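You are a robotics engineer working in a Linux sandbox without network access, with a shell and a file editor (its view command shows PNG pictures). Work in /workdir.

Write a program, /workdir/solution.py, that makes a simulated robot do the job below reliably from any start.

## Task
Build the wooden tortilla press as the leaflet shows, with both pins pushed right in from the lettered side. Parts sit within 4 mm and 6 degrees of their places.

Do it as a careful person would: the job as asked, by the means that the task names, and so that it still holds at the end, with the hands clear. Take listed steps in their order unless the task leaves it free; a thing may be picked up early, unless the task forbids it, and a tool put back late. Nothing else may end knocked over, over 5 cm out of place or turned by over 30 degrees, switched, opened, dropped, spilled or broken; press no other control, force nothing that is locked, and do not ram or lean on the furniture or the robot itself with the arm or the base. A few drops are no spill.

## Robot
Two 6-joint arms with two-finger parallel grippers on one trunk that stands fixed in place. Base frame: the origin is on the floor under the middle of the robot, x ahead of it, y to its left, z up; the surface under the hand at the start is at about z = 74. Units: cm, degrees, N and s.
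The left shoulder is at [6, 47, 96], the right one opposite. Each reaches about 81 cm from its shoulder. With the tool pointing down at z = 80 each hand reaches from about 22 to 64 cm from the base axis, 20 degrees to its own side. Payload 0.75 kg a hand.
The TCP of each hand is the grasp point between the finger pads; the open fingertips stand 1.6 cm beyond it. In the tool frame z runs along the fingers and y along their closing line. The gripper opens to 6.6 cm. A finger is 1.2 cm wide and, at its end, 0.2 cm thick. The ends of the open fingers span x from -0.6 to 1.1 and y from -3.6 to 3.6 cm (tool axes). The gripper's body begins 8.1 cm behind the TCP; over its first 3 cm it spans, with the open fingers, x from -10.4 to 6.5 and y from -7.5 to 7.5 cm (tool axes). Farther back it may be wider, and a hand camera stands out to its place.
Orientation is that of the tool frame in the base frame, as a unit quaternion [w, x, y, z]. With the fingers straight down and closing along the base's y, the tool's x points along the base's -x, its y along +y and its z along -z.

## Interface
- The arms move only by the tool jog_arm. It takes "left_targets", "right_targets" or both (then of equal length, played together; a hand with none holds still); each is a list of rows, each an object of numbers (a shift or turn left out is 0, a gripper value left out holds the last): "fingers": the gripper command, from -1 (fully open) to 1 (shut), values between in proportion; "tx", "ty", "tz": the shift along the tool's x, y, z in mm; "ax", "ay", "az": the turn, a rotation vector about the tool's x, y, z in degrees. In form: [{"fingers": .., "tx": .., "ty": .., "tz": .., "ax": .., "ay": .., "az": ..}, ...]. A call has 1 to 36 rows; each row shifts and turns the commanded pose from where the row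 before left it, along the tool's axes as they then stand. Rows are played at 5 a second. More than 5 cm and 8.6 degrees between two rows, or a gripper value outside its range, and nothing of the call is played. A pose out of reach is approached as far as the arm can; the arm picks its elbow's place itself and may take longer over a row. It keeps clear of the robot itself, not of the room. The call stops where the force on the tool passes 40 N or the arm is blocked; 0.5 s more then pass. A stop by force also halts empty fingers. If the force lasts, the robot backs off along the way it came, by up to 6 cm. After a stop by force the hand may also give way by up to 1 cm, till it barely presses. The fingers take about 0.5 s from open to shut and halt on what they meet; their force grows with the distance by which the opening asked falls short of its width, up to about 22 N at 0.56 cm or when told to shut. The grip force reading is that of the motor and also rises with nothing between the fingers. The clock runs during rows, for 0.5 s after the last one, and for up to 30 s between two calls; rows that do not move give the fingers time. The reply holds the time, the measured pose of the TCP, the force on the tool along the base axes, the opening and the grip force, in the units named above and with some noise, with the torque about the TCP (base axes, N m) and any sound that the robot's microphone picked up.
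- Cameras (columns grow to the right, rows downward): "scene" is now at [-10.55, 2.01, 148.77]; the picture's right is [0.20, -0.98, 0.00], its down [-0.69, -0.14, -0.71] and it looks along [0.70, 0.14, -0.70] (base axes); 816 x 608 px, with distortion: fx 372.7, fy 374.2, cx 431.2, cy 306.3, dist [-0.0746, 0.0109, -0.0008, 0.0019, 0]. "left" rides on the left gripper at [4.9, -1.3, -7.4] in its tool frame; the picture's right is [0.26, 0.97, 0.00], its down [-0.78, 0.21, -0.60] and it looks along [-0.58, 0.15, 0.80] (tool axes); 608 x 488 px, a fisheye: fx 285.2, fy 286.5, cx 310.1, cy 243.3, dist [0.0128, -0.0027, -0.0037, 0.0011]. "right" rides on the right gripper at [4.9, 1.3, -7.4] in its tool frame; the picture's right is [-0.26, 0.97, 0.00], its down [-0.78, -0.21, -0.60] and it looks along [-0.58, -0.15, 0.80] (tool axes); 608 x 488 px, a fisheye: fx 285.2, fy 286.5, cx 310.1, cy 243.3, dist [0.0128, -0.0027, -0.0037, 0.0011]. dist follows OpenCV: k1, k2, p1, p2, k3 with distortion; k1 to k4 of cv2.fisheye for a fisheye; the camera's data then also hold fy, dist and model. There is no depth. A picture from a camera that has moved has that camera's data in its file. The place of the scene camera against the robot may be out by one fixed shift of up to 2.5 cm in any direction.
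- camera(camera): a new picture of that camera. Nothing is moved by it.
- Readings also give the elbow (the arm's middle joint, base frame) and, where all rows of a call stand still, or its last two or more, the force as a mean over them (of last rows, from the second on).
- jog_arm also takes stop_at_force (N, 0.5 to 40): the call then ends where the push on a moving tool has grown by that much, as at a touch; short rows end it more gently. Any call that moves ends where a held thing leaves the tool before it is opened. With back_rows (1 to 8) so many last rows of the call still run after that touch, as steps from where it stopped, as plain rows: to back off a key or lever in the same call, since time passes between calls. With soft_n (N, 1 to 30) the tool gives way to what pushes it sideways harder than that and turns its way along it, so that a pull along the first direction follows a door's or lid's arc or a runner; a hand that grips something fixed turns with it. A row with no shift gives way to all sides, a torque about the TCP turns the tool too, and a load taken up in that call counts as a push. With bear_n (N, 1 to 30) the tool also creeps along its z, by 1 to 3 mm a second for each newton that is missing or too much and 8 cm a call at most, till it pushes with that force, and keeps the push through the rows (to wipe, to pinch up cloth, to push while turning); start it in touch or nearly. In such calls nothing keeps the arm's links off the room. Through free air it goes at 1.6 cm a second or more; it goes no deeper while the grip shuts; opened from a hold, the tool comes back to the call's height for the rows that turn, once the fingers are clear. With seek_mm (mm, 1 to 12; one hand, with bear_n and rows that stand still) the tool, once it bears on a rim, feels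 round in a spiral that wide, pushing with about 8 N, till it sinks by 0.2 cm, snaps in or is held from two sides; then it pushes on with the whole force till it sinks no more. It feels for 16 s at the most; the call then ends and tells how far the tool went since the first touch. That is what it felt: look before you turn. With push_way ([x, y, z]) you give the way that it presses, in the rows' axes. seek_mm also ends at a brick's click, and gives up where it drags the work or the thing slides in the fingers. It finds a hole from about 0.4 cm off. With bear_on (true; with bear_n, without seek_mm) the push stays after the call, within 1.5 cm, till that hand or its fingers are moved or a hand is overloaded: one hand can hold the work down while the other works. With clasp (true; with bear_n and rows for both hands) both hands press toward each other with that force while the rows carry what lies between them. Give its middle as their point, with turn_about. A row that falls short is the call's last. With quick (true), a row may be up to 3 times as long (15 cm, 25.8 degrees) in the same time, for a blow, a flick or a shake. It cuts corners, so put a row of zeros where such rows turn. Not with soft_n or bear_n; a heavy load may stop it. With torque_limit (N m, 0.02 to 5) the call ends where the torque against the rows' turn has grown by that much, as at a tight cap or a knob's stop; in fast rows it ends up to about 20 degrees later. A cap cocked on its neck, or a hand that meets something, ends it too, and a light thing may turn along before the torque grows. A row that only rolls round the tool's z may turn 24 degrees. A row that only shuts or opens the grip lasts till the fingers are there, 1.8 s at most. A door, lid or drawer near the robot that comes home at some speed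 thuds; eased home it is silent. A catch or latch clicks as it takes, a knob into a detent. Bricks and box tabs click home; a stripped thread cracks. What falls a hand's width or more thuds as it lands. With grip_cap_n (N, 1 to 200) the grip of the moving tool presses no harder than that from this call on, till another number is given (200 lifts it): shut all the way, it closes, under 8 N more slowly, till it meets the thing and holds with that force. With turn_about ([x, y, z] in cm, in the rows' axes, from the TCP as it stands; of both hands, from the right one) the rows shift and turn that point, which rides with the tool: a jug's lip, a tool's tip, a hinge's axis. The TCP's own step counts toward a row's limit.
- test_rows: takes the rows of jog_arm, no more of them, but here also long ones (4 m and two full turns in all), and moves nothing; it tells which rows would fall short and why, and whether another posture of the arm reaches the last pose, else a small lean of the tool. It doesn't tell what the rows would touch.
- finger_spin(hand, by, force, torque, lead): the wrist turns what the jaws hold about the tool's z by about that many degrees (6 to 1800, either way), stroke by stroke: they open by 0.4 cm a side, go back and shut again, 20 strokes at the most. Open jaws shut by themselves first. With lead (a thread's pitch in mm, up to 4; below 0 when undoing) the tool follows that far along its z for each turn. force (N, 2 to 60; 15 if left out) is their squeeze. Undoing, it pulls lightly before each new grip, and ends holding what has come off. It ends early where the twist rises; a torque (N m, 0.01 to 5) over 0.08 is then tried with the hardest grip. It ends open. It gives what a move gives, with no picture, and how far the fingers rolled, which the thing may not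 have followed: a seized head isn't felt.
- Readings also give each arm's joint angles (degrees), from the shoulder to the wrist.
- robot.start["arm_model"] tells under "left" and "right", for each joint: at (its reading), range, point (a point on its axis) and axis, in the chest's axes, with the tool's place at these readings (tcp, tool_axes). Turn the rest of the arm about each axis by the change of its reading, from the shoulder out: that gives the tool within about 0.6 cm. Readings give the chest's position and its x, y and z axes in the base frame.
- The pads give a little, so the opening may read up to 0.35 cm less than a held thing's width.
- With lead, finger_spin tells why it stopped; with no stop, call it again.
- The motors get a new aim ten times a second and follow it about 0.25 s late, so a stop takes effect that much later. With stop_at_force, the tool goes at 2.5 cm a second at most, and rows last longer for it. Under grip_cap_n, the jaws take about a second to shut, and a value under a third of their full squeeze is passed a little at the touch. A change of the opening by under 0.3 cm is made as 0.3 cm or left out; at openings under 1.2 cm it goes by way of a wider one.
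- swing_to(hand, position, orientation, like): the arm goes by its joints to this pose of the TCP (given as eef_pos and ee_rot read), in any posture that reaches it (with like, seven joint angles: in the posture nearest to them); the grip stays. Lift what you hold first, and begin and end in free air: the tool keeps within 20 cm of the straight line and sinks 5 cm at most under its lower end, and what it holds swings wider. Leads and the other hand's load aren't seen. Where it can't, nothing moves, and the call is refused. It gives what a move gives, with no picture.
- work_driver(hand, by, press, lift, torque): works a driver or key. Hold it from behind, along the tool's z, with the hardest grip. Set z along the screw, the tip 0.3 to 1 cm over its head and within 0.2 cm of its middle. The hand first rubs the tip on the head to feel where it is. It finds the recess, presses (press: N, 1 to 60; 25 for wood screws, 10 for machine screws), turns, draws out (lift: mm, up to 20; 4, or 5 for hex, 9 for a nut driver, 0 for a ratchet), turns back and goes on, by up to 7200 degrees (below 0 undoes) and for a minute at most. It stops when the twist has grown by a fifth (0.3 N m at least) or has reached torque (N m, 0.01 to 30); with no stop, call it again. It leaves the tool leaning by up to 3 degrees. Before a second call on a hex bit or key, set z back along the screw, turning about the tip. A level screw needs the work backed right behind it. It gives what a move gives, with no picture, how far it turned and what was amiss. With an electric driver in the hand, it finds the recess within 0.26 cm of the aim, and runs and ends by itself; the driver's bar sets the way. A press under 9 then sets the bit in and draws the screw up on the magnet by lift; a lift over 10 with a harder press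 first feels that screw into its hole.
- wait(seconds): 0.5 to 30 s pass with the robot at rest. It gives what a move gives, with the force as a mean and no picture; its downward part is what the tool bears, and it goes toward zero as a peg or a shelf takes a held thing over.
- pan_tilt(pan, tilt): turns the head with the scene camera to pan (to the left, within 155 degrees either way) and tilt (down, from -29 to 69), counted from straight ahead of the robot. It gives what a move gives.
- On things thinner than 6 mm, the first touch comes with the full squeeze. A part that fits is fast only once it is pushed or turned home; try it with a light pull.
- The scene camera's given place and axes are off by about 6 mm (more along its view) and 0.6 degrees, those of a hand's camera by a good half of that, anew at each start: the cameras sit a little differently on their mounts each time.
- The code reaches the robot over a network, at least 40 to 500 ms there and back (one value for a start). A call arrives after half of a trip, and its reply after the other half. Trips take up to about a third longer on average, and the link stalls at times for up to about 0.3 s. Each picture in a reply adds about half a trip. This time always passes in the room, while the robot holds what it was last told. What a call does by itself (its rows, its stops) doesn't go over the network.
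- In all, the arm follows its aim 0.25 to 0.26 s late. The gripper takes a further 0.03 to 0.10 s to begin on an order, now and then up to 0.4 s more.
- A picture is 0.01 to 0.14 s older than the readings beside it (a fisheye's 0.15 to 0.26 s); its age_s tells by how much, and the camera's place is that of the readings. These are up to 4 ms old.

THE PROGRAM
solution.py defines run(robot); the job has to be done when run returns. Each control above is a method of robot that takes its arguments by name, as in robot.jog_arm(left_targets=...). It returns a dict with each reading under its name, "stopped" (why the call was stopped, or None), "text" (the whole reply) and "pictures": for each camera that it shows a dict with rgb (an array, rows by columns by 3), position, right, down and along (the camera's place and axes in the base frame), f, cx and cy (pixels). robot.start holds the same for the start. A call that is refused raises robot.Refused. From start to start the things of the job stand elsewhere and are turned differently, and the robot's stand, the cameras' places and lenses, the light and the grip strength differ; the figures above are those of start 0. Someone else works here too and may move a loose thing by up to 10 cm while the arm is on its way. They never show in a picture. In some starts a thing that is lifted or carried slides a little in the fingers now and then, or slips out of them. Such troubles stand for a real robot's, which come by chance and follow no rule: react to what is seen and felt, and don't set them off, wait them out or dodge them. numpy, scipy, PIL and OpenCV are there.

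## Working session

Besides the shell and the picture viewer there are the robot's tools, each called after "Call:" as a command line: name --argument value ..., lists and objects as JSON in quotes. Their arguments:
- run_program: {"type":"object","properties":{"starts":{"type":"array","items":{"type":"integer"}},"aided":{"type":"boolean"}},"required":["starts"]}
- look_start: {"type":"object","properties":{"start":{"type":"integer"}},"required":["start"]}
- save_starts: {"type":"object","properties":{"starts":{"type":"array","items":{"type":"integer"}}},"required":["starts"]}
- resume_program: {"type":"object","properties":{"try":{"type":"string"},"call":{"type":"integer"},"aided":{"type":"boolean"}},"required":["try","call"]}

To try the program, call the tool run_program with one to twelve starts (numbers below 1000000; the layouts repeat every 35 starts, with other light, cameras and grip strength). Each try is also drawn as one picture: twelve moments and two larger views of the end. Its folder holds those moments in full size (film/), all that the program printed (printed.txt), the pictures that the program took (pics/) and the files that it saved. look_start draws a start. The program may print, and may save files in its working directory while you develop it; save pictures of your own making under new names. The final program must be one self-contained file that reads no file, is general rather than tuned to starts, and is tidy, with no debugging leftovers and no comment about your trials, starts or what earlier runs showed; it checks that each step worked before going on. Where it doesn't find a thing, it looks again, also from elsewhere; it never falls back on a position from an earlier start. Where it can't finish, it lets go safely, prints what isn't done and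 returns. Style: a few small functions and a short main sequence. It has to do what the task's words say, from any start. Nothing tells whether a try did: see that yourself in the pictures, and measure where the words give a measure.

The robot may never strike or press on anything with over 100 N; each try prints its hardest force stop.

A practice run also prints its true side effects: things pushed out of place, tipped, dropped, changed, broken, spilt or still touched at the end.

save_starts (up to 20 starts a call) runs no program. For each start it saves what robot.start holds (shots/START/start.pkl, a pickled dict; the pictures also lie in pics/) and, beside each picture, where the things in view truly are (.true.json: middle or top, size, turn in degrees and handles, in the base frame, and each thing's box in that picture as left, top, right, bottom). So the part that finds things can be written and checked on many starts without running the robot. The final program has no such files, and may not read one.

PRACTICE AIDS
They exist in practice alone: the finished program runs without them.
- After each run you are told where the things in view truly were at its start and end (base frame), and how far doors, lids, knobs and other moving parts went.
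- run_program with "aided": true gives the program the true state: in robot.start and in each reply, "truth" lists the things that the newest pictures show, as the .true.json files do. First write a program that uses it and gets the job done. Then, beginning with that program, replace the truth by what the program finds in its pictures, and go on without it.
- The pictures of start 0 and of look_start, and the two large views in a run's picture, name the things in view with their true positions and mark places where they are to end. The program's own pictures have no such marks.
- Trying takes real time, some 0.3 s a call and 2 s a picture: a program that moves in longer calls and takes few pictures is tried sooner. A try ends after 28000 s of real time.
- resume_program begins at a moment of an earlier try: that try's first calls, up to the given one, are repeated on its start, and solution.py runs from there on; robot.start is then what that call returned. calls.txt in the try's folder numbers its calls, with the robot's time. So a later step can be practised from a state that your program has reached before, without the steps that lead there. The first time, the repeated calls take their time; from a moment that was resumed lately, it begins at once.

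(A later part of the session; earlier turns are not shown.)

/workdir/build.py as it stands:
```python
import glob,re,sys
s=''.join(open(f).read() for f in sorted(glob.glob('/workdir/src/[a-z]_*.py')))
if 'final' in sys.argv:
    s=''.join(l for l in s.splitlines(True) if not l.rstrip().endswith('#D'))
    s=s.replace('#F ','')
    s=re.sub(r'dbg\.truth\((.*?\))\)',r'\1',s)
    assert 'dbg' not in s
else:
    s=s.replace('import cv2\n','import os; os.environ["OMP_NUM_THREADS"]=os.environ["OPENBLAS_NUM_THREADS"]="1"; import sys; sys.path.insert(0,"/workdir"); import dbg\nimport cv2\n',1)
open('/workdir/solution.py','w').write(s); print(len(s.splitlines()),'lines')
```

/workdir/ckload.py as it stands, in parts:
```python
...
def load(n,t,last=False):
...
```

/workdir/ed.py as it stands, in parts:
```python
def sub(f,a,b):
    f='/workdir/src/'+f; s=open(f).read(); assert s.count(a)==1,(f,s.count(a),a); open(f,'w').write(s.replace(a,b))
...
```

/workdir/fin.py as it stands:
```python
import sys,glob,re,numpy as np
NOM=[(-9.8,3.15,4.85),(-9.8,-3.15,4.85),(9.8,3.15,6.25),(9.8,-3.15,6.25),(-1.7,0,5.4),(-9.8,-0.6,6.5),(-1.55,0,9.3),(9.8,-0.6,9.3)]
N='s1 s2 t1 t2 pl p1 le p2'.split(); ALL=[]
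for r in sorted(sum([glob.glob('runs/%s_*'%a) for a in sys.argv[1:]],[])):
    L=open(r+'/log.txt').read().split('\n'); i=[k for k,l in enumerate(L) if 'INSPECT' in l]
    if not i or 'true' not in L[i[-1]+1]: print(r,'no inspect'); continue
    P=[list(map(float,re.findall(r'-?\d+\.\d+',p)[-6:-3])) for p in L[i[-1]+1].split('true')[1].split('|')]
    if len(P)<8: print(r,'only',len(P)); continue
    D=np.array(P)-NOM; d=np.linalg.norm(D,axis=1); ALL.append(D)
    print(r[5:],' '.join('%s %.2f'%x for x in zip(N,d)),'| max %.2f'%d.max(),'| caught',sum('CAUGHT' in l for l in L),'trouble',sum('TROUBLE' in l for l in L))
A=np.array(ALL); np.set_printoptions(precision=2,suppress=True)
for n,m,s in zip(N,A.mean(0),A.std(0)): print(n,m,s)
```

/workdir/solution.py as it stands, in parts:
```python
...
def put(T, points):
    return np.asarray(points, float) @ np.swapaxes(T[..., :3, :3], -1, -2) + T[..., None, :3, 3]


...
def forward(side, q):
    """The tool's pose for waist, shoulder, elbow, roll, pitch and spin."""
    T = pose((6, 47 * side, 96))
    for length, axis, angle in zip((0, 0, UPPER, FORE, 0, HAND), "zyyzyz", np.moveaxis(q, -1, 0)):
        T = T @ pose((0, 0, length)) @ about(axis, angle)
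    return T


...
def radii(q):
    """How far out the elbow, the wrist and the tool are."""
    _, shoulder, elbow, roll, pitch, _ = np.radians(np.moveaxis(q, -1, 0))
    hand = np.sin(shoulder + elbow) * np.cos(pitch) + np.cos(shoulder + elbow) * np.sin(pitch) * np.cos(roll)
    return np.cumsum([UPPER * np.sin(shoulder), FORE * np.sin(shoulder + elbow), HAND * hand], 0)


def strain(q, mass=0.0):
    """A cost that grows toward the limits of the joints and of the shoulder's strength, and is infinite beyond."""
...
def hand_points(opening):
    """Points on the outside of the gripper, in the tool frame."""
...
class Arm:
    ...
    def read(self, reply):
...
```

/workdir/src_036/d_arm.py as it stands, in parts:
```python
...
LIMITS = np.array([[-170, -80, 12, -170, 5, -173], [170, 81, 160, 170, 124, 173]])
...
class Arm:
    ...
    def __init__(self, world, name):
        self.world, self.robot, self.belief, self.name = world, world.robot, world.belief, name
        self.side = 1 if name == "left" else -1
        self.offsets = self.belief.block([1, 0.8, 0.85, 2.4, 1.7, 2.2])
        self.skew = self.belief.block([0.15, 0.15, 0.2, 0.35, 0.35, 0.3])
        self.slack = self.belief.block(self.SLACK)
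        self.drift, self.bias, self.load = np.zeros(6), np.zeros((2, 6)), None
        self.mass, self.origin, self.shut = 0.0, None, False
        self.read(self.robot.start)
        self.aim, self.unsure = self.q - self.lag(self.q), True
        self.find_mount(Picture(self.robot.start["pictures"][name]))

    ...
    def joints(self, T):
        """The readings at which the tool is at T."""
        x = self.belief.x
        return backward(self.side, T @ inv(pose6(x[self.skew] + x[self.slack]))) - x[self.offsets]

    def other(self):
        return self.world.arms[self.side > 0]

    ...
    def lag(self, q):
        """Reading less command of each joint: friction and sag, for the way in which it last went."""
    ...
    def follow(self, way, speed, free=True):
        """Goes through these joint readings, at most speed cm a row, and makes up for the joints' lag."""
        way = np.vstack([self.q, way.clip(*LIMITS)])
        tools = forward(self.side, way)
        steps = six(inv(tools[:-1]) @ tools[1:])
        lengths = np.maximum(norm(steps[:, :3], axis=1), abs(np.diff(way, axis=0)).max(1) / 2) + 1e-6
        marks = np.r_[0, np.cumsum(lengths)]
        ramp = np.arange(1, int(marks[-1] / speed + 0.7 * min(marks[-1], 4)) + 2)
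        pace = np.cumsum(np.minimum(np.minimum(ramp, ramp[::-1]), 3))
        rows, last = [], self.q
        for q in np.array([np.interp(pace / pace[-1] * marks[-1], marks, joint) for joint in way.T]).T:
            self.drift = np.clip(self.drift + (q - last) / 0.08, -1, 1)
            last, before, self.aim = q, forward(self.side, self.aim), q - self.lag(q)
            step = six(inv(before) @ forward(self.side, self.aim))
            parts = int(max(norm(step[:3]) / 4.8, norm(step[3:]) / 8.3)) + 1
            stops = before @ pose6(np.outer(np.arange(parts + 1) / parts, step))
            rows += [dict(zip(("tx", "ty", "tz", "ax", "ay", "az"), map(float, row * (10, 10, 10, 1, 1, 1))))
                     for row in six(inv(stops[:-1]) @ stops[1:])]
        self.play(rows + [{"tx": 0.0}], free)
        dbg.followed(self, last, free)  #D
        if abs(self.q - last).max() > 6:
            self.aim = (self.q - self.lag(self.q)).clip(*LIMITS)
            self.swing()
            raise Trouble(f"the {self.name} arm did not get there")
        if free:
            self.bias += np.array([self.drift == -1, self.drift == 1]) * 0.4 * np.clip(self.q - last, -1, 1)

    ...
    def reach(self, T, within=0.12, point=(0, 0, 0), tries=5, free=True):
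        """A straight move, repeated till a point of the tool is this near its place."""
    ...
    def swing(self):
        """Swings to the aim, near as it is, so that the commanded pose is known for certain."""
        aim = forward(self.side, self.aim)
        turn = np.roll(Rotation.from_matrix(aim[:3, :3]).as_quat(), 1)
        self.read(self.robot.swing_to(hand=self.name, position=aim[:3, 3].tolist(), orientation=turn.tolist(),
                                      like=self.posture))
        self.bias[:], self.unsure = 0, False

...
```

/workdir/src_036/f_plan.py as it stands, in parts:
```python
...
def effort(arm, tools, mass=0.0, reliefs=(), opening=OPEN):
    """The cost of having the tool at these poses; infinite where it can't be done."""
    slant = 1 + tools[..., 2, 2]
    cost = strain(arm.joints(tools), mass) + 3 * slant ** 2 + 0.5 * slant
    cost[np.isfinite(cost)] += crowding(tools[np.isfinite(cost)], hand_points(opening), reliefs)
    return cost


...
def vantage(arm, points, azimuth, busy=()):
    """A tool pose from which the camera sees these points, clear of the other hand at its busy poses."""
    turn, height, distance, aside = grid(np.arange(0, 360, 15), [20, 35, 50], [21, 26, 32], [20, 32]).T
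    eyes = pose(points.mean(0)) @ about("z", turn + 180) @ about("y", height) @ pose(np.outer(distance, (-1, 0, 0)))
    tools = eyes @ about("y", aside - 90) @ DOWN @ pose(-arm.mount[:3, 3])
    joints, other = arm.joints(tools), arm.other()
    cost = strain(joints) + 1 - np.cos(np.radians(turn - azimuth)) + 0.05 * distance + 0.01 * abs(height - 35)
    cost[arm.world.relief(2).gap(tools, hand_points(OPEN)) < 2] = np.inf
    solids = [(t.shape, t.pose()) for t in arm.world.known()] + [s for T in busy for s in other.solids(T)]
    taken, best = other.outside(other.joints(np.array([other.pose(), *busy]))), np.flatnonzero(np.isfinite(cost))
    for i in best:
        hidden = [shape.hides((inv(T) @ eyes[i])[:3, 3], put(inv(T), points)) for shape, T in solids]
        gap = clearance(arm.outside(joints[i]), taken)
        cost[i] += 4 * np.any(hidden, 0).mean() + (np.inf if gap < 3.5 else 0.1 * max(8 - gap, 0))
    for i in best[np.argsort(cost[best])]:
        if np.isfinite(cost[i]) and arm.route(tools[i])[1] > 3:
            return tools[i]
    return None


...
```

```bash
cd /workdir && cat > t81.py <<'EOF'
import pickle,re,numpy as np,collections
import solution as S
np.set_printoptions(precision=1,suppress=True,linewidth=220)
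out=pickle.load(open('runs/038_start211/map.pkl','rb'))
out.append((-1,np.array([5.69,10.67,142.82,1.48,23.41,-161.54]),'BAD211'))
out.append((-1,np.array([5.6,4.4,142,1.8,30.3,-161.9]),'every row EDGE211'))
rows=[]
for side,q,t in out:
    T=S.forward(side,q); P=S.put(T,S.hand_points(6.6))
    d=np.hypot(P[:,0]-6,P[:,1]-47*side); i=d.argmin()
    e,w,tl=S.radii(q)
    rows.append((d[i],'ok ' if 'every' in t else 'BAD',side,q,T[:3,3],P[i],'wrist r %.1f'%w,'tool r %.1f'%np.hypot(T[0,3]-6,T[1,3]-47*side),'strain %.2f'%S.strain(q),t[-8:]))
rows.sort(key=lambda r:r[0])
for r in rows[:45]: print('%.1f'%r[0],*r[1:])
EOF
python3 t81.py; grep -h " q \[" runs/03[2-5]*/log.txt | head -3; python3 - <<'EOF'
import glob,re,numpy as np
# elbow angles in calls of run 036
print(open(glob.glob('/workdir/runs/036_start212/calls.txt')[0]).read()[:600])
EOF
```

```text
2.3 ok  1 [-12.5 -24.7 148.   29.9  43.2 110.1] [25.  49.8 89.4] [ 8.1 46.2 97.3] wrist r 12.3 tool r 19.2 strain 0.83 in reach
4.9 ok  -1 [ -26.2  -25.1  146.8   26.6   62.5 -130.8] [ 20.4 -45.2  89.6] [ 10.7 -48.4 102. ] wrist r 12.5 tool r 14.5 strain 0.73 in reach
5.0 ok  -1 [ 23.1 -26.  144.7 -31.1  58.1  91.5] [ 23.4 -49.1  91.2] [ 10.  -44.1 100.8] wrist r 12.9 tool r 17.5 strain 0.58 in reach
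5.1 BAD 1 [ 29.2   0.  146.1 -40.3  68.3 -14.6] [19.8 40.9 87.6] [11.1 46.4 98.4] wrist r 16.7 tool r 15.1 strain 0.68 se axes)
5.5 ok  1 [  -3.5  -19.7  135.6   -6.2   60.  -126. ] [24.  44.  91.9] [ 11.   49.5 104.5] wrist r 16.7 tool r 18.3 strain 0.12 in reach
6.4 ok  -1 [-39.9  -8.2 144.8   3.3  36.1 162.5] [ 20.8 -58.5  84.7] [ 10.9 -51.1  97.2] wrist r 16.2 tool r 18.8 strain 1.15 in reach
6.6 ok  1 [-14.4 -23.5 140.7 -17.2  60.4 -94.9] [19.9 38.1 91. ] [12.6 46.4 97.2] wrist r 14.5 tool r 16.5 strain 0.34 in reach
7.2 ok  1 [  6.6 -10.7 143.7  57.8  56.   69. ] [22.7 63.1 91.5] [13.2 47.  94.9] wrist r 16.3 tool r 23.2 strain 0.51 in reach
7.5 ok  1 [  -4.5   12.1  142.7  -10.4   22.1 -122.2] [26.2 44.1 78.9] [13.2 48.8 91.9] wrist r 19.2 tool r 20.5 strain 0.74 in reach
7.6 ok  1 [-92.1   0.8 148.3  58.9  72.4  30.8] [21.9 35.9 90.6] [ 8.  39.7 85.8] wrist r 15.9 tool r 19.4 strain 0.85 in reach
7.6 BAD 1 [ 44.8  -2.7 142.3 -34.   62.2 147.5] [22.1 49.  87.1] [ 13.6  46.5 103.9] wrist r 18.0 tool r 16.2 strain 0.43 se axes)
7.8 ok  -1 [   5.6    4.4  142.     1.8   30.3 -161.9] [ 26.  -44.7  81.6] [ 13.3 -49.8  94.8] wrist r 18.9 tool r 20.1 strain 0.96  EDGE211
7.9 ok  -1 [  -4.9    3.7  141.   -16.2   29.2 -118. ] [ 27.5 -51.6  82.4] [ 13.8 -45.8  94.3] wrist r 19.3 tool r 21.9 strain 0.39 in reach
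7.9 BAD -1 [   5.7   10.7  142.8    1.5   23.4 -161.5] [ 26.  -44.8  79.3] [ 13.4 -49.7  92.5] wrist r 19.1 tool r 20.1 strain 1.18 BAD211
8.0 ok  -1 [-18.2 -15.2 140.2 -34.2  57.7 -36.4] [ 19.5 -61.4  90.7] [ 11.3 -52.9 103.2] wrist r 16.5 tool r 19.7 strain 0.31 in reach
8.1 ok  1 [ 30.4  10.5 149.7 -60.4  12.5  97.9] [25.4 54.  78.8] [14.  48.2 90.2] wrist r 15.7 tool r 20.7 strain 1.93 in reach
8.2 ok  1 [-14.  -11.9 139.8 -12.3  57.6 -57.9] [20.4 39.7 87.9] [ 12.3  41.6 102.9] wrist r 17.4 tool r 16.1 strain 0.29 in reach
8.4 ok  -1 [-29.7  -9.7 142.2  25.2  40.6  31. ] [ 26.3 -52.2  87. ] [ 14.  -49.3  98.6] wrist r 16.9 tool r 20.9 strain 0.42 in reach
8.5 ok  -1 [-15.5 -13.5 139.3  -8.   57.3 116.9] [ 21.  -53.6  88.4] [ 13.3 -51.3  96.9] wrist r 17.2 tool r 16.4 strain 0.26 in reach
8.7 ok  1 [ 11.1  -5.7 131.4  19.2  73.6  37.8] [19.8 56.1 90.9] [ 13.6  51.3 101.1] wrist r 21.3 tool r 16.5 strain 0.02 in reach
9.1 ok  1 [-11.1 -12.1 143.   -0.4  50.5 -12.8] [21.5 43.9 86.3] [15.1 46.8 94.6] wrist r 16.3 tool r 15.8 strain 0.46 in reach
9.3 ok  -1 [-14.9   6.  142.6  -3.6  28.4 122.7] [ 25.1 -52.7  80.9] [ 11.8 -54.3  94.4] wrist r 18.8 tool r 19.9 strain 0.51 in reach
9.4 ok  1 [ 50.1 -13.  141.1 -41.1  50.4  63.6] [26.3 55.5 90.3] [ 15.   49.7 101.8] wrist r 16.7 tool r 22.0 strain 0.36 in reach
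9.5 ok  1 [-47.1   9.1 140.3  44.1  19.8  98.3] [26.8 31.6 81.7] [12.9 40.5 91.1] wrist r 20.1 tool r 25.9 strain 0.73 in reach
9.6 ok  1 [ 75.7   6.6 146.5 -73.7  58.2 -32.2] [26.2 60.  88.1] [ 7.5 56.5 87.7] wrist r 17.1 tool r 24.0 strain 0.71 in reach
9.6 ok  1 [-12.    7.5 144.1  79.2  34.7  47.5] [32.  52.9 84.4] [15.4 44.7 88.7] wrist r 18.2 tool r 26.6 strain 0.54 in reach
9.7 ok  -1 [ 54.7   8.1 128.8 -22.6  86.8 -20.8] [ 19.3 -41.6  91. ] [ 11.9 -39.4 101.2] wrist r 24.8 tool r 14.4 strain 0.00 in reach
9.7 ok  -1 [-27.3  13.4 138.5  61.   38.6  75.3] [ 31.6 -47.9  82.7] [ 14.9 -50.9  91.1] wrist r 21.2 tool r 25.7 strain 0.23 in reach
9.7 ok  -1 [   1.    -5.2  131.1   -6.1   50.  -128.7] [ 29.  -48.2  89. ] [ 15.4 -44.7 101.8] wrist r 21.5 tool r 23.1 strain 0.02 in reach
9.8 ok  1 [ 34.4  11.8 138.3 -26.1  38.2 149.6] [25.1 53.5 80.8] [15.8 47.7 96.3] wrist r 21.2 tool r 20.1 strain 0.25 in reach
9.8 ok  1 [-19.5   8.2 149.   87.   15.7 -56.2] [29.6 44.3 80.8] [14.7 42.4 89. ] wrist r 16.0 tool r 23.8 strain 1.61 in reach
9.9 ok  1 [ 57.3  10.  131.2 -27.7  68.8 151.1] [21.8 55.6 86.8] [15.3 50.5 99.5] wrist r 24.1 tool r 18.0 strain 0.07 in reach
10.1 ok  -1 [  1.9  -5.1 137.4  31.3  55.5 -97.7] [ 24.1 -37.8  88.2] [ 16.1 -46.   94. ] wrist r 19.5 tool r 20.3 strain 0.18 in reach
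10.3 ok  -1 [  6.7   2.2 136.6 -28.7  63.3 -43.2] [ 21.9 -53.8  86.9] [ 15.7 -50.6  96.5] wrist r 20.9 tool r 17.3 strain 0.15 in reach
10.3 BAD 1 [ 34.5  24.6 138.4 -48.7  69.3 162. ] [23.7 42.1 84.8] [16.3 47.8 91. ] wrist r 21.5 tool r 18.4 strain 0.75 se axes)
10.5 ok  1 [-24.   -8.3 132.3  23.3  70.3  50.7] [24.  47.1 91.4] [ 16.4  47.7 104.2] wrist r 20.5 tool r 18.0 strain 0.04 in reach
10.5 ok  -1 [-22.8  -9.8 134.4  12.6  48.3 -58.4] [ 27.7 -52.6  89.6] [ 16.  -50.3 101.9] wrist r 19.5 tool r 22.4 strain 0.08 in reach
10.6 ok  -1 [ -36.5   -5.4  133.1   -4.8   42.6 -158.1] [ 24.8 -62.3  88.4] [ 11.4 -56.2 100.3] wrist r 20.9 tool r 24.3 strain 0.36 in reach
10.7 ok  -1 [-38.4  -4.9 140.4  37.1  56.2  56.3] [ 25.4 -49.5  87.8] [ 15.2 -52.4  96.4] wrist r 18.4 tool r 19.5 strain 0.32 in reach
10.9 ok  1 [-25.9   5.5 128.4  -3.4  51.1 154.7] [26.1 36.2 85.7] [16.3 43.5 94.8] wrist r 24.5 tool r 22.8 strain 0.16 in reach
11.0 ok  1 [ 10.7  18.5 137.1 -48.3  74.1 159. ] [21.2 35.2 87.4] [16.1 42.6 95.1] wrist r 22.1 tool r 19.2 strain 0.52 in reach
11.2 ok  1 [  8.6  -4.9 146.1  64.7  22.6 -95.3] [29.9 57.6 86.7] [15.3 53.2 94.5] wrist r 16.2 tool r 26.1 strain 0.94 in reach
11.2 ok  -1 [-11.9   4.  128.7 -14.8  68.9 -99.8] [ 21.9 -55.2  88. ] [ 17.1 -46.3  97.4] wrist r 24.2 tool r 17.9 strain 0.00 in reach
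11.2 ok  -1 [ 53.    4.5 141.3 -59.7  70.8 144.8] [ 28.1 -44.8  90.9] [ 14.2 -39.4  91.4] wrist r 19.2 tool r 22.2 strain 0.37 in reach
11.3 ok  -1 [ -1.2   5.1 141.4 -45.   36.5 -65. ] [ 27.  -55.9  83.4] [ 17.1 -44.7  86.3] wrist r 19.3 tool r 22.8 strain 0.37 in reach
 138.5     lag right [-0.61  0.58 -0.25 -0.62  0.14  2.9 ] F [ 5.9  5.9 -6.9] q [49. 49. 87. -6. 16. 15.]
 152.8     lag right [-0.66  0.27  0.07 -0.56 -0.13  2.19] F [-4.1 -4.6 -1. ] q [ 40.  52.  79.  42.  41. -84.]
 899.4     lag right [1.68 0.02 0.16 0.23 0.1  0.6 ] F [-7.8 -7.5  1.6] q [ 66.  37.  85. -12.  54.  75.]
1 5.1 s jog_arm
2 5.9 s swing_to
3 8.6 s jog_arm
4 9.5 s swing_to
5 10.9 s pan_tilt
6 11.0 s camera
7 20.2 s jog_arm
8 26.1 s jog_arm
9 26.3 s camera
10 27.8 s jog_arm
11 32.1 s jog_arm
12 32.3 s camera
13 33.8 s jog_arm
14 36.3 s jog_arm
15 36.4 s camera
16 41.8 s jog_arm
17 43.0 s jog_arm
18 48.1 s jog_arm
19 48.3 s camera
20 49.9 s jog_arm
21 54.2 s jog_arm
22 54.3 s camera
23 56.0 s jog_arm
24 59.6 s jog_arm
25 59.8 s camera
26 64.7 s jog_arm
27 65.8 s pan_tilt
28 66.0 s camera
29 77.8 s jog_arm
30 84.4 s jog_arm
31 84.6 s camera
32 86.7 s jog_arm
33 86.8 s camera
34 88.2 s jog_arm
35 89.3
```

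```bash
cd /workdir && ls runs/036_start217 runs/036_start217/film; for s in 210 213 217 219 220; do echo == $s; cat runs/036_start$s/printed.txt; tail -1 runs/036_start$s/calls.txt; done; ls runs/036_start217/pics | wc -l
```

```text
runs/036_start217:
calls.txt
film
film.png
pics
printed.txt
solution.py

runs/036_start217/film:
00_0s.png
01_50s.png
02_105s.png
03_199s.png
04_293s.png
05_424s.png
06_571s.png
07_697s.png
08_801s.png
09_1007s.png
10_1119s.png
11_1230s.png
== 210
pin 2 does not go in
The press is built.
768 1365.1 s camera
== 213
the tall post is not where it was
the plate lies otherwise than it seemed
The press is built.
639 1023.1 s camera
== 217
the pin is not where it was
the pin could not be lifted where it lay
The press is built.
640 1230.0 s camera
== 219
can't tell the lettered side
The press is built.
573 1037.2 s camera
== 220
the base is not where it was
the left arm was stopped: stopped in row 7 (left hand): the held thing left the tool; the commanded pose is now the measured one
The press is built.
707 1160.1 s camera
452
```

View /workdir/runs/036_start217/film.png

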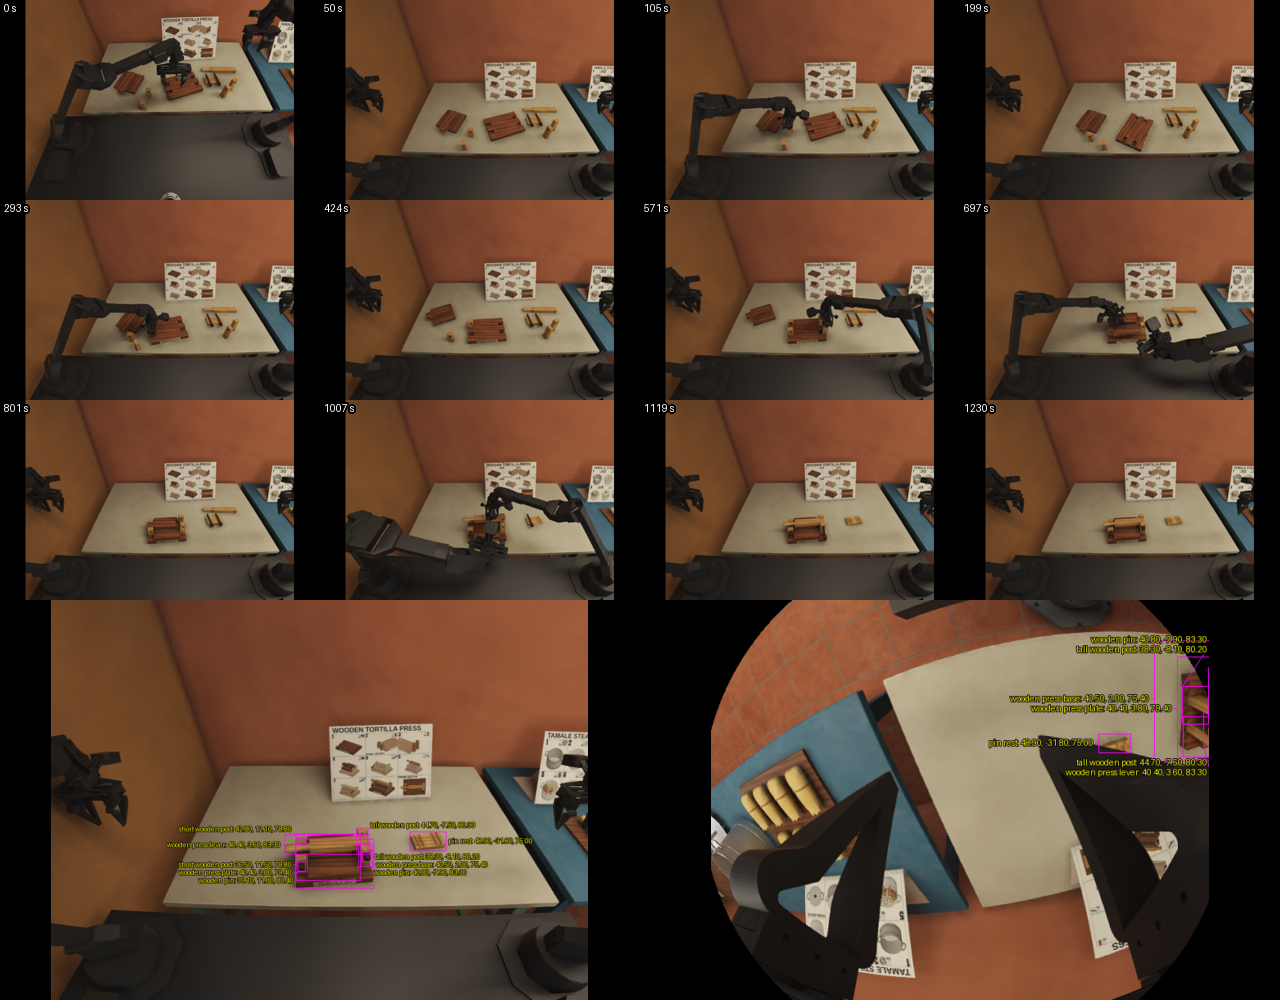

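```bash
cd /workdir && cat ed.py && python3 - <<'EOF'
from ed import *
sub(D,"""        self.mass, self.origin, self.shut = 0.0, None, False
""","""        self.mass, self.origin, self.shut, self.unreached = 0.0, None, False, []
""")
sub(D,"""    def other(self):
""","""    def cost(self, q, mass=0.0):
        \"\"\"The strain at these readings, and more near those that the arm has failed to reach.\"\"\"
        return strain(q, mass) + sum(10 * (abs(q - missed).max(-1) < 12) for missed in self.unreached)

    def other(self):
""")
sub(D,"""            self.aim = (self.q - self.lag(self.q)).clip(*LIMITS)
            self.swing()
""","""            self.unreached.append(last)
            self.aim, self.unsure = (self.q - self.lag(self.q)).clip(*LIMITS), True
            self.swing()
""")
sub(F,"cost = strain(arm.joints(tools), mass) + 3","cost = arm.cost(arm.joints(tools), mass) + 3")
sub(F,"cost = strain(joints) + 1 - np.cos","cost = arm.cost(joints) + 1 - np.cos")
EOF
python3 build.py; awk 'length>120' src/*.py | grep -v '#D'; ls tmp/ck | grep '^211'; ls tmp/stopafter tmp/fresh
```

```text
def sub(f,a,b):
    f='/workdir/src/'+f; s=open(f).read(); assert s.count(a)==1,(f,s.count(a),a); open(f,'w').write(s.replace(a,b))
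def cut(f,a,b,new):
    f='/workdir/src/'+f; s=open(f).read(); i=s.index(a); j=s.index(b,i+1) if b else len(s); open(f,'w').write(s[:i]+new+s[j:])
A,B,C,D,E,F,G='a_geom.py b_vision.py c_world.py d_arm.py e_survey.py f_plan.py g_job.py'.split()
1928 lines
211_231.1.pkl
211_295.9.pkl
211_315.1.pkl
211_334.2.pkl
211_356.4.pkl
211_375.0.pkl
211_393.3.pkl
211_411.8.pkl
211_430.2.pkl
tmp/stopafterls: cannot access 'tmp/fresh': No such file or directory
```

```bash
cd /workdir && rm -f tmp/stopafter && touch tmp/fresh && sed -n 85,95p runs/036_start211/calls.txt
```

```text
85 219.2 s jog_arm
86 220.4 s jog_arm
87 221.9 s jog_arm
88 224.3 s jog_arm
89 228.3 s jog_arm
90 229.3 s swing_to
91 230.7 s pan_tilt
92 231.1 s camera
93 234.7 s jog_arm
94 240.6 s jog_arm
95 241.0 s camera
```

Call:
resume_program --try "036_start211" --call 92 --aided true

```text
start 211: the program ran to its end; ended at 1452 s after 652 calls; force stops 0; side effects: none; picture: runs/039_start211/film.png
truly, at the start (base frame, cm): wooden press base middle [44.5, -7.0, 75.4], turned -100.0 degrees; short wooden post middle [44.5, 13.1, 77.6], turned 62.0 degrees; short wooden post middle [37.5, 31.0, 77.6], turned 41.0 degrees; tall wooden post middle [29.7, -0.7, 79.0], turned -53.0 degrees; tall wooden post middle [34.0, -38.5, 79.0], turned -70.0 degrees; wooden press plate middle [59.4, 21.4, 76.6], turned -98.0 degrees; wooden press lever middle [62.5, -24.1, 75.3], turned 98.0 degrees; wooden pin middle [45.6, -28.8, 76.2], turned -92.0 degrees; wooden pin middle [45.3, -35.2, 76.2], turned -92.0 degrees; pin rest middle [45.6, -32.1, 75.0], turned -92.0 degrees
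truly, at the end (base frame, cm): wooden press base middle [41.3, 4.2, 75.4], turned -79.0 degrees; short wooden post middle [42.5, 14.5, 78.8], turned 100.0 degrees; short wooden post middle [36.4, 13.3, 78.8], turned -79.0 degrees; tall wooden post middle [46.4, -4.8, 80.3], turned -79.0 degrees; tall wooden post middle [40.0, -6.1, 80.2], turned -79.0 degrees; wooden press plate middle [41.0, 5.9, 79.4], turned -79.0 degrees; wooden press lever middle [41.1, 5.8, 83.3], turned -78.0 degrees; wooden pin middle [38.9, 13.8, 80.4], turned -79.0 degrees; wooden pin middle [42.5, -5.6, 83.3], turned -79.0 degrees; pin rest middle [45.6, -32.1, 75.0], turned -92.0 degrees; husk tamale middle [38.0, -88.8, 76.8], turned -90.0 degrees
the right arm did not get there
the short post slid in the fingers
the right arm was stopped: stopped in row 7 (right hand): the held thing left the tool; the commanded pose is now the measured one
The press is built.
```

View /workdir/runs/039_start211/film.png

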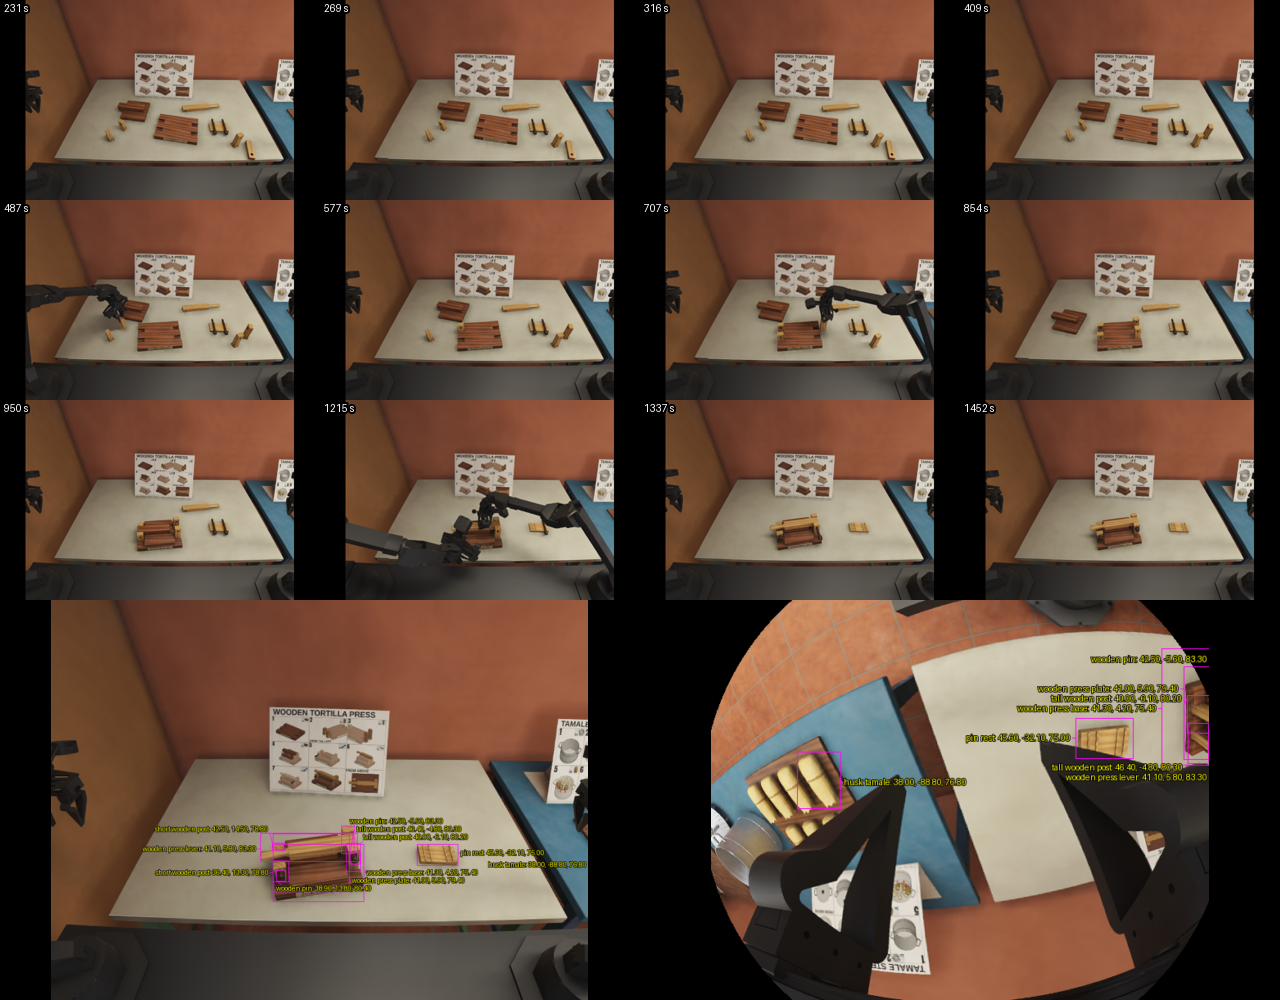

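```bash
cd /workdir && rm -f tmp/fresh && grep -v "pic \|rival\|label\|reach \|  at \| lag " runs/039_start211/log.txt | cut -c1-200 | sed -n 1,90p; python3 fin.py 039; cp -r src src_039; python3 build.py final; grep -c dbg solution.py; awk 'length>120' solution.py
```

```text
 231.1 left mount 0.89 [ 0.19 -0.37  0.06  0.85 -0.9   2.33]
 231.1 right mount 0.83 [-0.35  0.29  0.06  2.65 -2.34  0.69]
 231.1 CHECKPOINT
 231.1   find base 0.87 next 0.37 at [47.5 -5.8 75.4] up 1.0 yaw -100 err [ 2.95  1.22  0.   -0.24]
 231.1   find leaflet 0.63 next 0.29 at [83.2  2.4 87.2] up 1.0 yaw -4 err None
 231.1   find pin rest 0.84 next 0.56 at [ 47.1 -31.   74.8] up 1.0 yaw -93 err [ 1.47  1.07  0.05 -1.11]
 231.1   find plate 0.89 next 0.67 at [60.7 21.9 76.6] up 1.0 yaw -98 err [ 1.34  0.54 -0.   -0.11]
 231.1   find lever 0.96 next 0.70 at [ 63.9 -23.1  75.3] up 1.0 yaw 98 err [ 1.41  0.98 -0.    0.21]
 231.1   find tall post 0.96 next 0.86 at [ 35.5 -37.7  79. ] up 1.0 yaw 110 err [ 1.54  0.8   0.05 -0.15]
 231.1   find short post 0.93 next 0.80 at [46.6 25.9 77.6] up 1.0 yaw 62 err [ 1.64  0.74  0.05 -0.61]
 231.1   find pin 0.89 next 0.86 at [ 47.2 -28.   76.2] up 1.0 yaw -3 err [ 1.55  0.85 -0.   -0.63]
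 231.1   find tall post 0.86 next 0.75 at [ 31.6 -44.6  75.4] up -0.0 yaw -99 err [ 1.55  0.77  0.05 -0.05]
 231.1   find short post 0.93 next 0.74 at [39.2 31.8 77.6] up 1.0 yaw 40 err [ 1.72  0.78  0.05 -0.56]
 231.1   find pin 0.86 next 0.53 at [ 46.9 -34.4  76.2] up 1.0 yaw -2 err [ 1.55  0.82 -0.   -0.41]
 231.1 vantage left [ 37.64  -2.92  84.83  -4.58 -34.8  -14.53]
 252.2 vantage left [ 37.95   0.92  83.18  -9.03 -21.8  -44.38]
 257.5 vantage left [ 42.77   3.05  83.18 -15.04 -19.6  -73.93]
 269.1 vantage right [ 35.57  -7.64  85.08  -0.   -35.    -0.  ]
 276.7 vantage right [ 40.61 -11.9   87.03   7.85 -18.96  44.53]
 283.4 vantage right [ 47.78 -15.72  83.38  21.04 -16.14 103.41]
 295.4 CHECKPOINT
 295.4 hop tall post right 5.51 inf [ 34.9  -46.45] [ 46.9  -46.45] [  0.     0.8    9.   -69.28 -69.28 -69.28]
 307.8     SHORT wanted [   5.57   10.59  142.8     1.58   23.55 -161.76] at [ 26.02 -44.82  79.29  -4.17  -1.88 165.84] time: 307.8 | left_eef_pos: [30.2, 55.27, 105.49] | left_ee_rot: [0.012, -0.031
 307.8 TROUBLE the right arm did not get there
 314.7 CHECKPOINT
 314.7 hop tall post right 14.78 inf [ 34.98 -46.41] [ 34.98 -46.41] [  0.     0.8    8.2  -69.28  69.28  69.28]
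 333.6 gripped tall post 3.09 3.20
 360.3 CHECKPOINT
 360.3 hop tall post right 0.95 inf [ 35.01 -46.52] [ 39.01 -46.52] [  0.     0.54   8.91 -39.04 -39.04 -83.72]
 380.0 gripped tall post 3.09 3.20
 407.4 CHECKPOINT
 407.4 plan base here inf best 1.69
 407.4   onward 3.38
 407.4 drag base right [11.   0.   3.2  0.  -0.   0. ] [ 44.27  -6.97 -99.69] [ 40.27   3.03 -84.69] 6
 438.1 gripped base 3.72 3.90
 441.7   slip [ 0.07  0.13  0.1   0.38 -0.5  -0.17] [ 0.81  0.8   0.    0.    0.   -2.61]
 444.5   slip [ 0.08  0.13  0.13  0.5  -0.57 -0.18] [ 1.46  1.29  0.    0.    0.   -3.47]
 447.4   slip [ 0.08  0.12  0.15  0.37 -0.53 -0.26] [ 0.86  0.57  0.    0.    0.   -2.25]
 453.4   dragged [-0.44 -0.81  0.   -0.    0.    0.64]
 460.2 CHECKPOINT
 460.2 plan base here 1.58 best 1.57
 460.2 choose short post 1 0.00 left [44.78 25.27 74.  ] [ 0.4  0.   6.2  0.  -0.   0. ] [-9.4   3.15  7.4   0.   -0.    0.  ]
 485.1 gripped short post 2.14 2.20
 499.2 TROUBLE the short post slid in the fingers
 505.0 CHECKPOINT
 505.0 plan base here 1.57 best 1.57
 505.0 choose short post 1 0.00 left [44.95 25.21 74.  ] [ 0.4  0.   6.2  0.  -0.   0. ] [-9.4   3.15  7.4   0.   -0.    0.  ]
 530.1 gripped short post 2.12 2.20
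 540.9     true sh -15.04 3.29 4.90 (e -0.02 -0.15 -0.08) y0 t1
 547.0     true sh -14.12 3.39 5.10 (e 0.08 -0.18 -0.09) y0 t0
 551.5     true sh -14.03 3.28 5.00 (e 0.01 -0.15 -0.15) y0 t0
 554.2     true sh -12.73 3.25 4.90 (e 0.06 -0.09 -0.10) y0 t0
 556.9     true sh -11.82 3.25 5.00 (e 0.05 -0.11 -0.11) y0 t1
 559.4     true sh -10.72 3.24 5.00 (e 0.04 -0.10 -0.12) y0 t0
 561.8     true sh -9.81 3.24 4.90 (e 0.01 -0.09 -0.04) y0 t0
 563.7     true sh -9.88 2.97 4.90 (e 0.09 0.20 -0.03) y1 t0
 569.5 SEATED short post 1 [ 0.04  0.03 -0.04] [ 0.3 -0.1 -0.2] base [ 39.49   3.42 -84.21]
 569.5     true sh -9.87 3.07 4.80 (e 0.11 0.09 0.01) y1 t0
 574.9 CHECKPOINT
 574.9 choose short post 2 0.00 left [37.34 31.02 74.  ] [ 0.4  0.   6.2  0.  -0.   0. ] [-9.4  -3.15  7.4   0.   -0.    0.  ]
 592.8 gripped short post 2.14 2.20
 601.9     true sh -15.34 -3.28 4.90 (e 0.01 0.13 -0.04) y0 t0
 605.2     true sh -14.13 -3.18 5.00 (e -0.01 0.13 -0.12) y1 t0
 611.0     true sh -14.16 -3.48 4.90 (e 0.01 0.17 -0.15) y1 t1
 612.9     true sh -14.16 -3.48 4.90 (e 0.01 0.37 0.07) y1 t1
 615.8     true sh -12.64 -3.31 5.00 (e -0.02 0.13 -0.17) y1 t0
 618.3     true sh -11.73 -3.29 5.00 (e 0.04 0.10 -0.19) y1 t0
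 620.8     true sh -10.83 -3.27 5.00 (e 0.04 0.09 -0.19) y1 t0
 623.3     true sh -9.92 -3.25 5.00 (e 0.05 0.09 -0.18) y1 t0
 625.1     true sh -9.82 -3.26 5.00 (e -0.04 0.09 -0.14) y1 t0
 630.9 SEATED short post 2 [-0.17 -0.08 -0.01] [-0.5  0.8  0.6] base [ 39.49   3.31 -84.27]
 630.9     true sh -9.88 -3.08 4.80 (e -0.05 -0.12 0.04) y0 t0
 636.3 CHECKPOINT
 636.3 choose tall post 1 0.01 right [ 33.96 -38.83  74.  ] [ 0.4   0.    9.03  0.   -5.    0.  ] [  9.4    3.15  10.23   7.85  -0.   179.83]
 655.1 gripped tall post 2.16 2.20
 657.7 STOPPED stopped in row 7 (right hand): the held thing left the tool; the commanded pose is now the measured one [2.5, -0.1, -0.7]
 657.7 TROUBLE the right arm was stopped: stopped in row 7 (right hand): the held thing left the tool; the commanded pose is now the measured one
 667.9 CHECKPOINT
 667.9   find tall post 0.96 next 0.69 at [ 33.7 -37.7  79. ] up 1.0 yaw 113 err [ 0.05 -0.29  0.05  0.6 ]
 667.9 choose tall post 1 0.01 right [ 39.29 -46.58  74.  ] [ -0.4    0.     9.03   7.85  -0.   179.83] [  9.4    3.15  10.23   7.85  -0.   179.83]
 685.4 gripped tall post 2.16 2.20
 693.7     true ta 14.99 2.95 6.20 (e -0.05 0.12 0.01) y0 t0
 696.9     true ta 14.29 3.02 6.30 (e -0.09 0.13 -0.05) y-1 t0
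 699.8     true ta 13.31 3.23 6.30 (e -0.03 0.06 -0.03) y-1 t1
 699.8   CAUGHT tall post 1 2.80
 702.3     true ta 14.11 3.14 6.50 (e -0.04 0.05 -0.02) y0 t1
 708.1     true ta 14.30 3.12 6.10 (e -0.03 0.07 0.03) y0 t0
 710.0     true ta 14.29 3.02 6.30 (e -0.05 0.09 -0.01) y0 t0
 710.0   edge in -1
 718.4     true ta 13.19 3.04 6.30 (e -0.07 0.11 -0.02) y0 t1
039_start211 s1 0.09 s2 0.12 t1 0.15 t2 0.12 pl 0.04 p1 0.15 le 0.13 p2 0.10 | max 0.15 | caught 1 trouble 3
s1 [-0.08 -0.01 -0.05] [0. 0. 0.]
s2 [-0.07  0.08 -0.05] [0. 0. 0.]
t1 [0.01 0.14 0.05] [0. 0. 0.]
t2 [ 0.06 -0.09 -0.05] [0. 0. 0.]
pl [-0.03  0.03  0.  ] [0. 0. 0.]
p1 [-0.08  0.08 -0.1 ] [0. 0. 0.]
le [-0.06  0.11  0.  ] [0. 0. 0.]
p2 [ 0.05 -0.09  0.  ] [0. 0. 0.]
1890 lines
0
```

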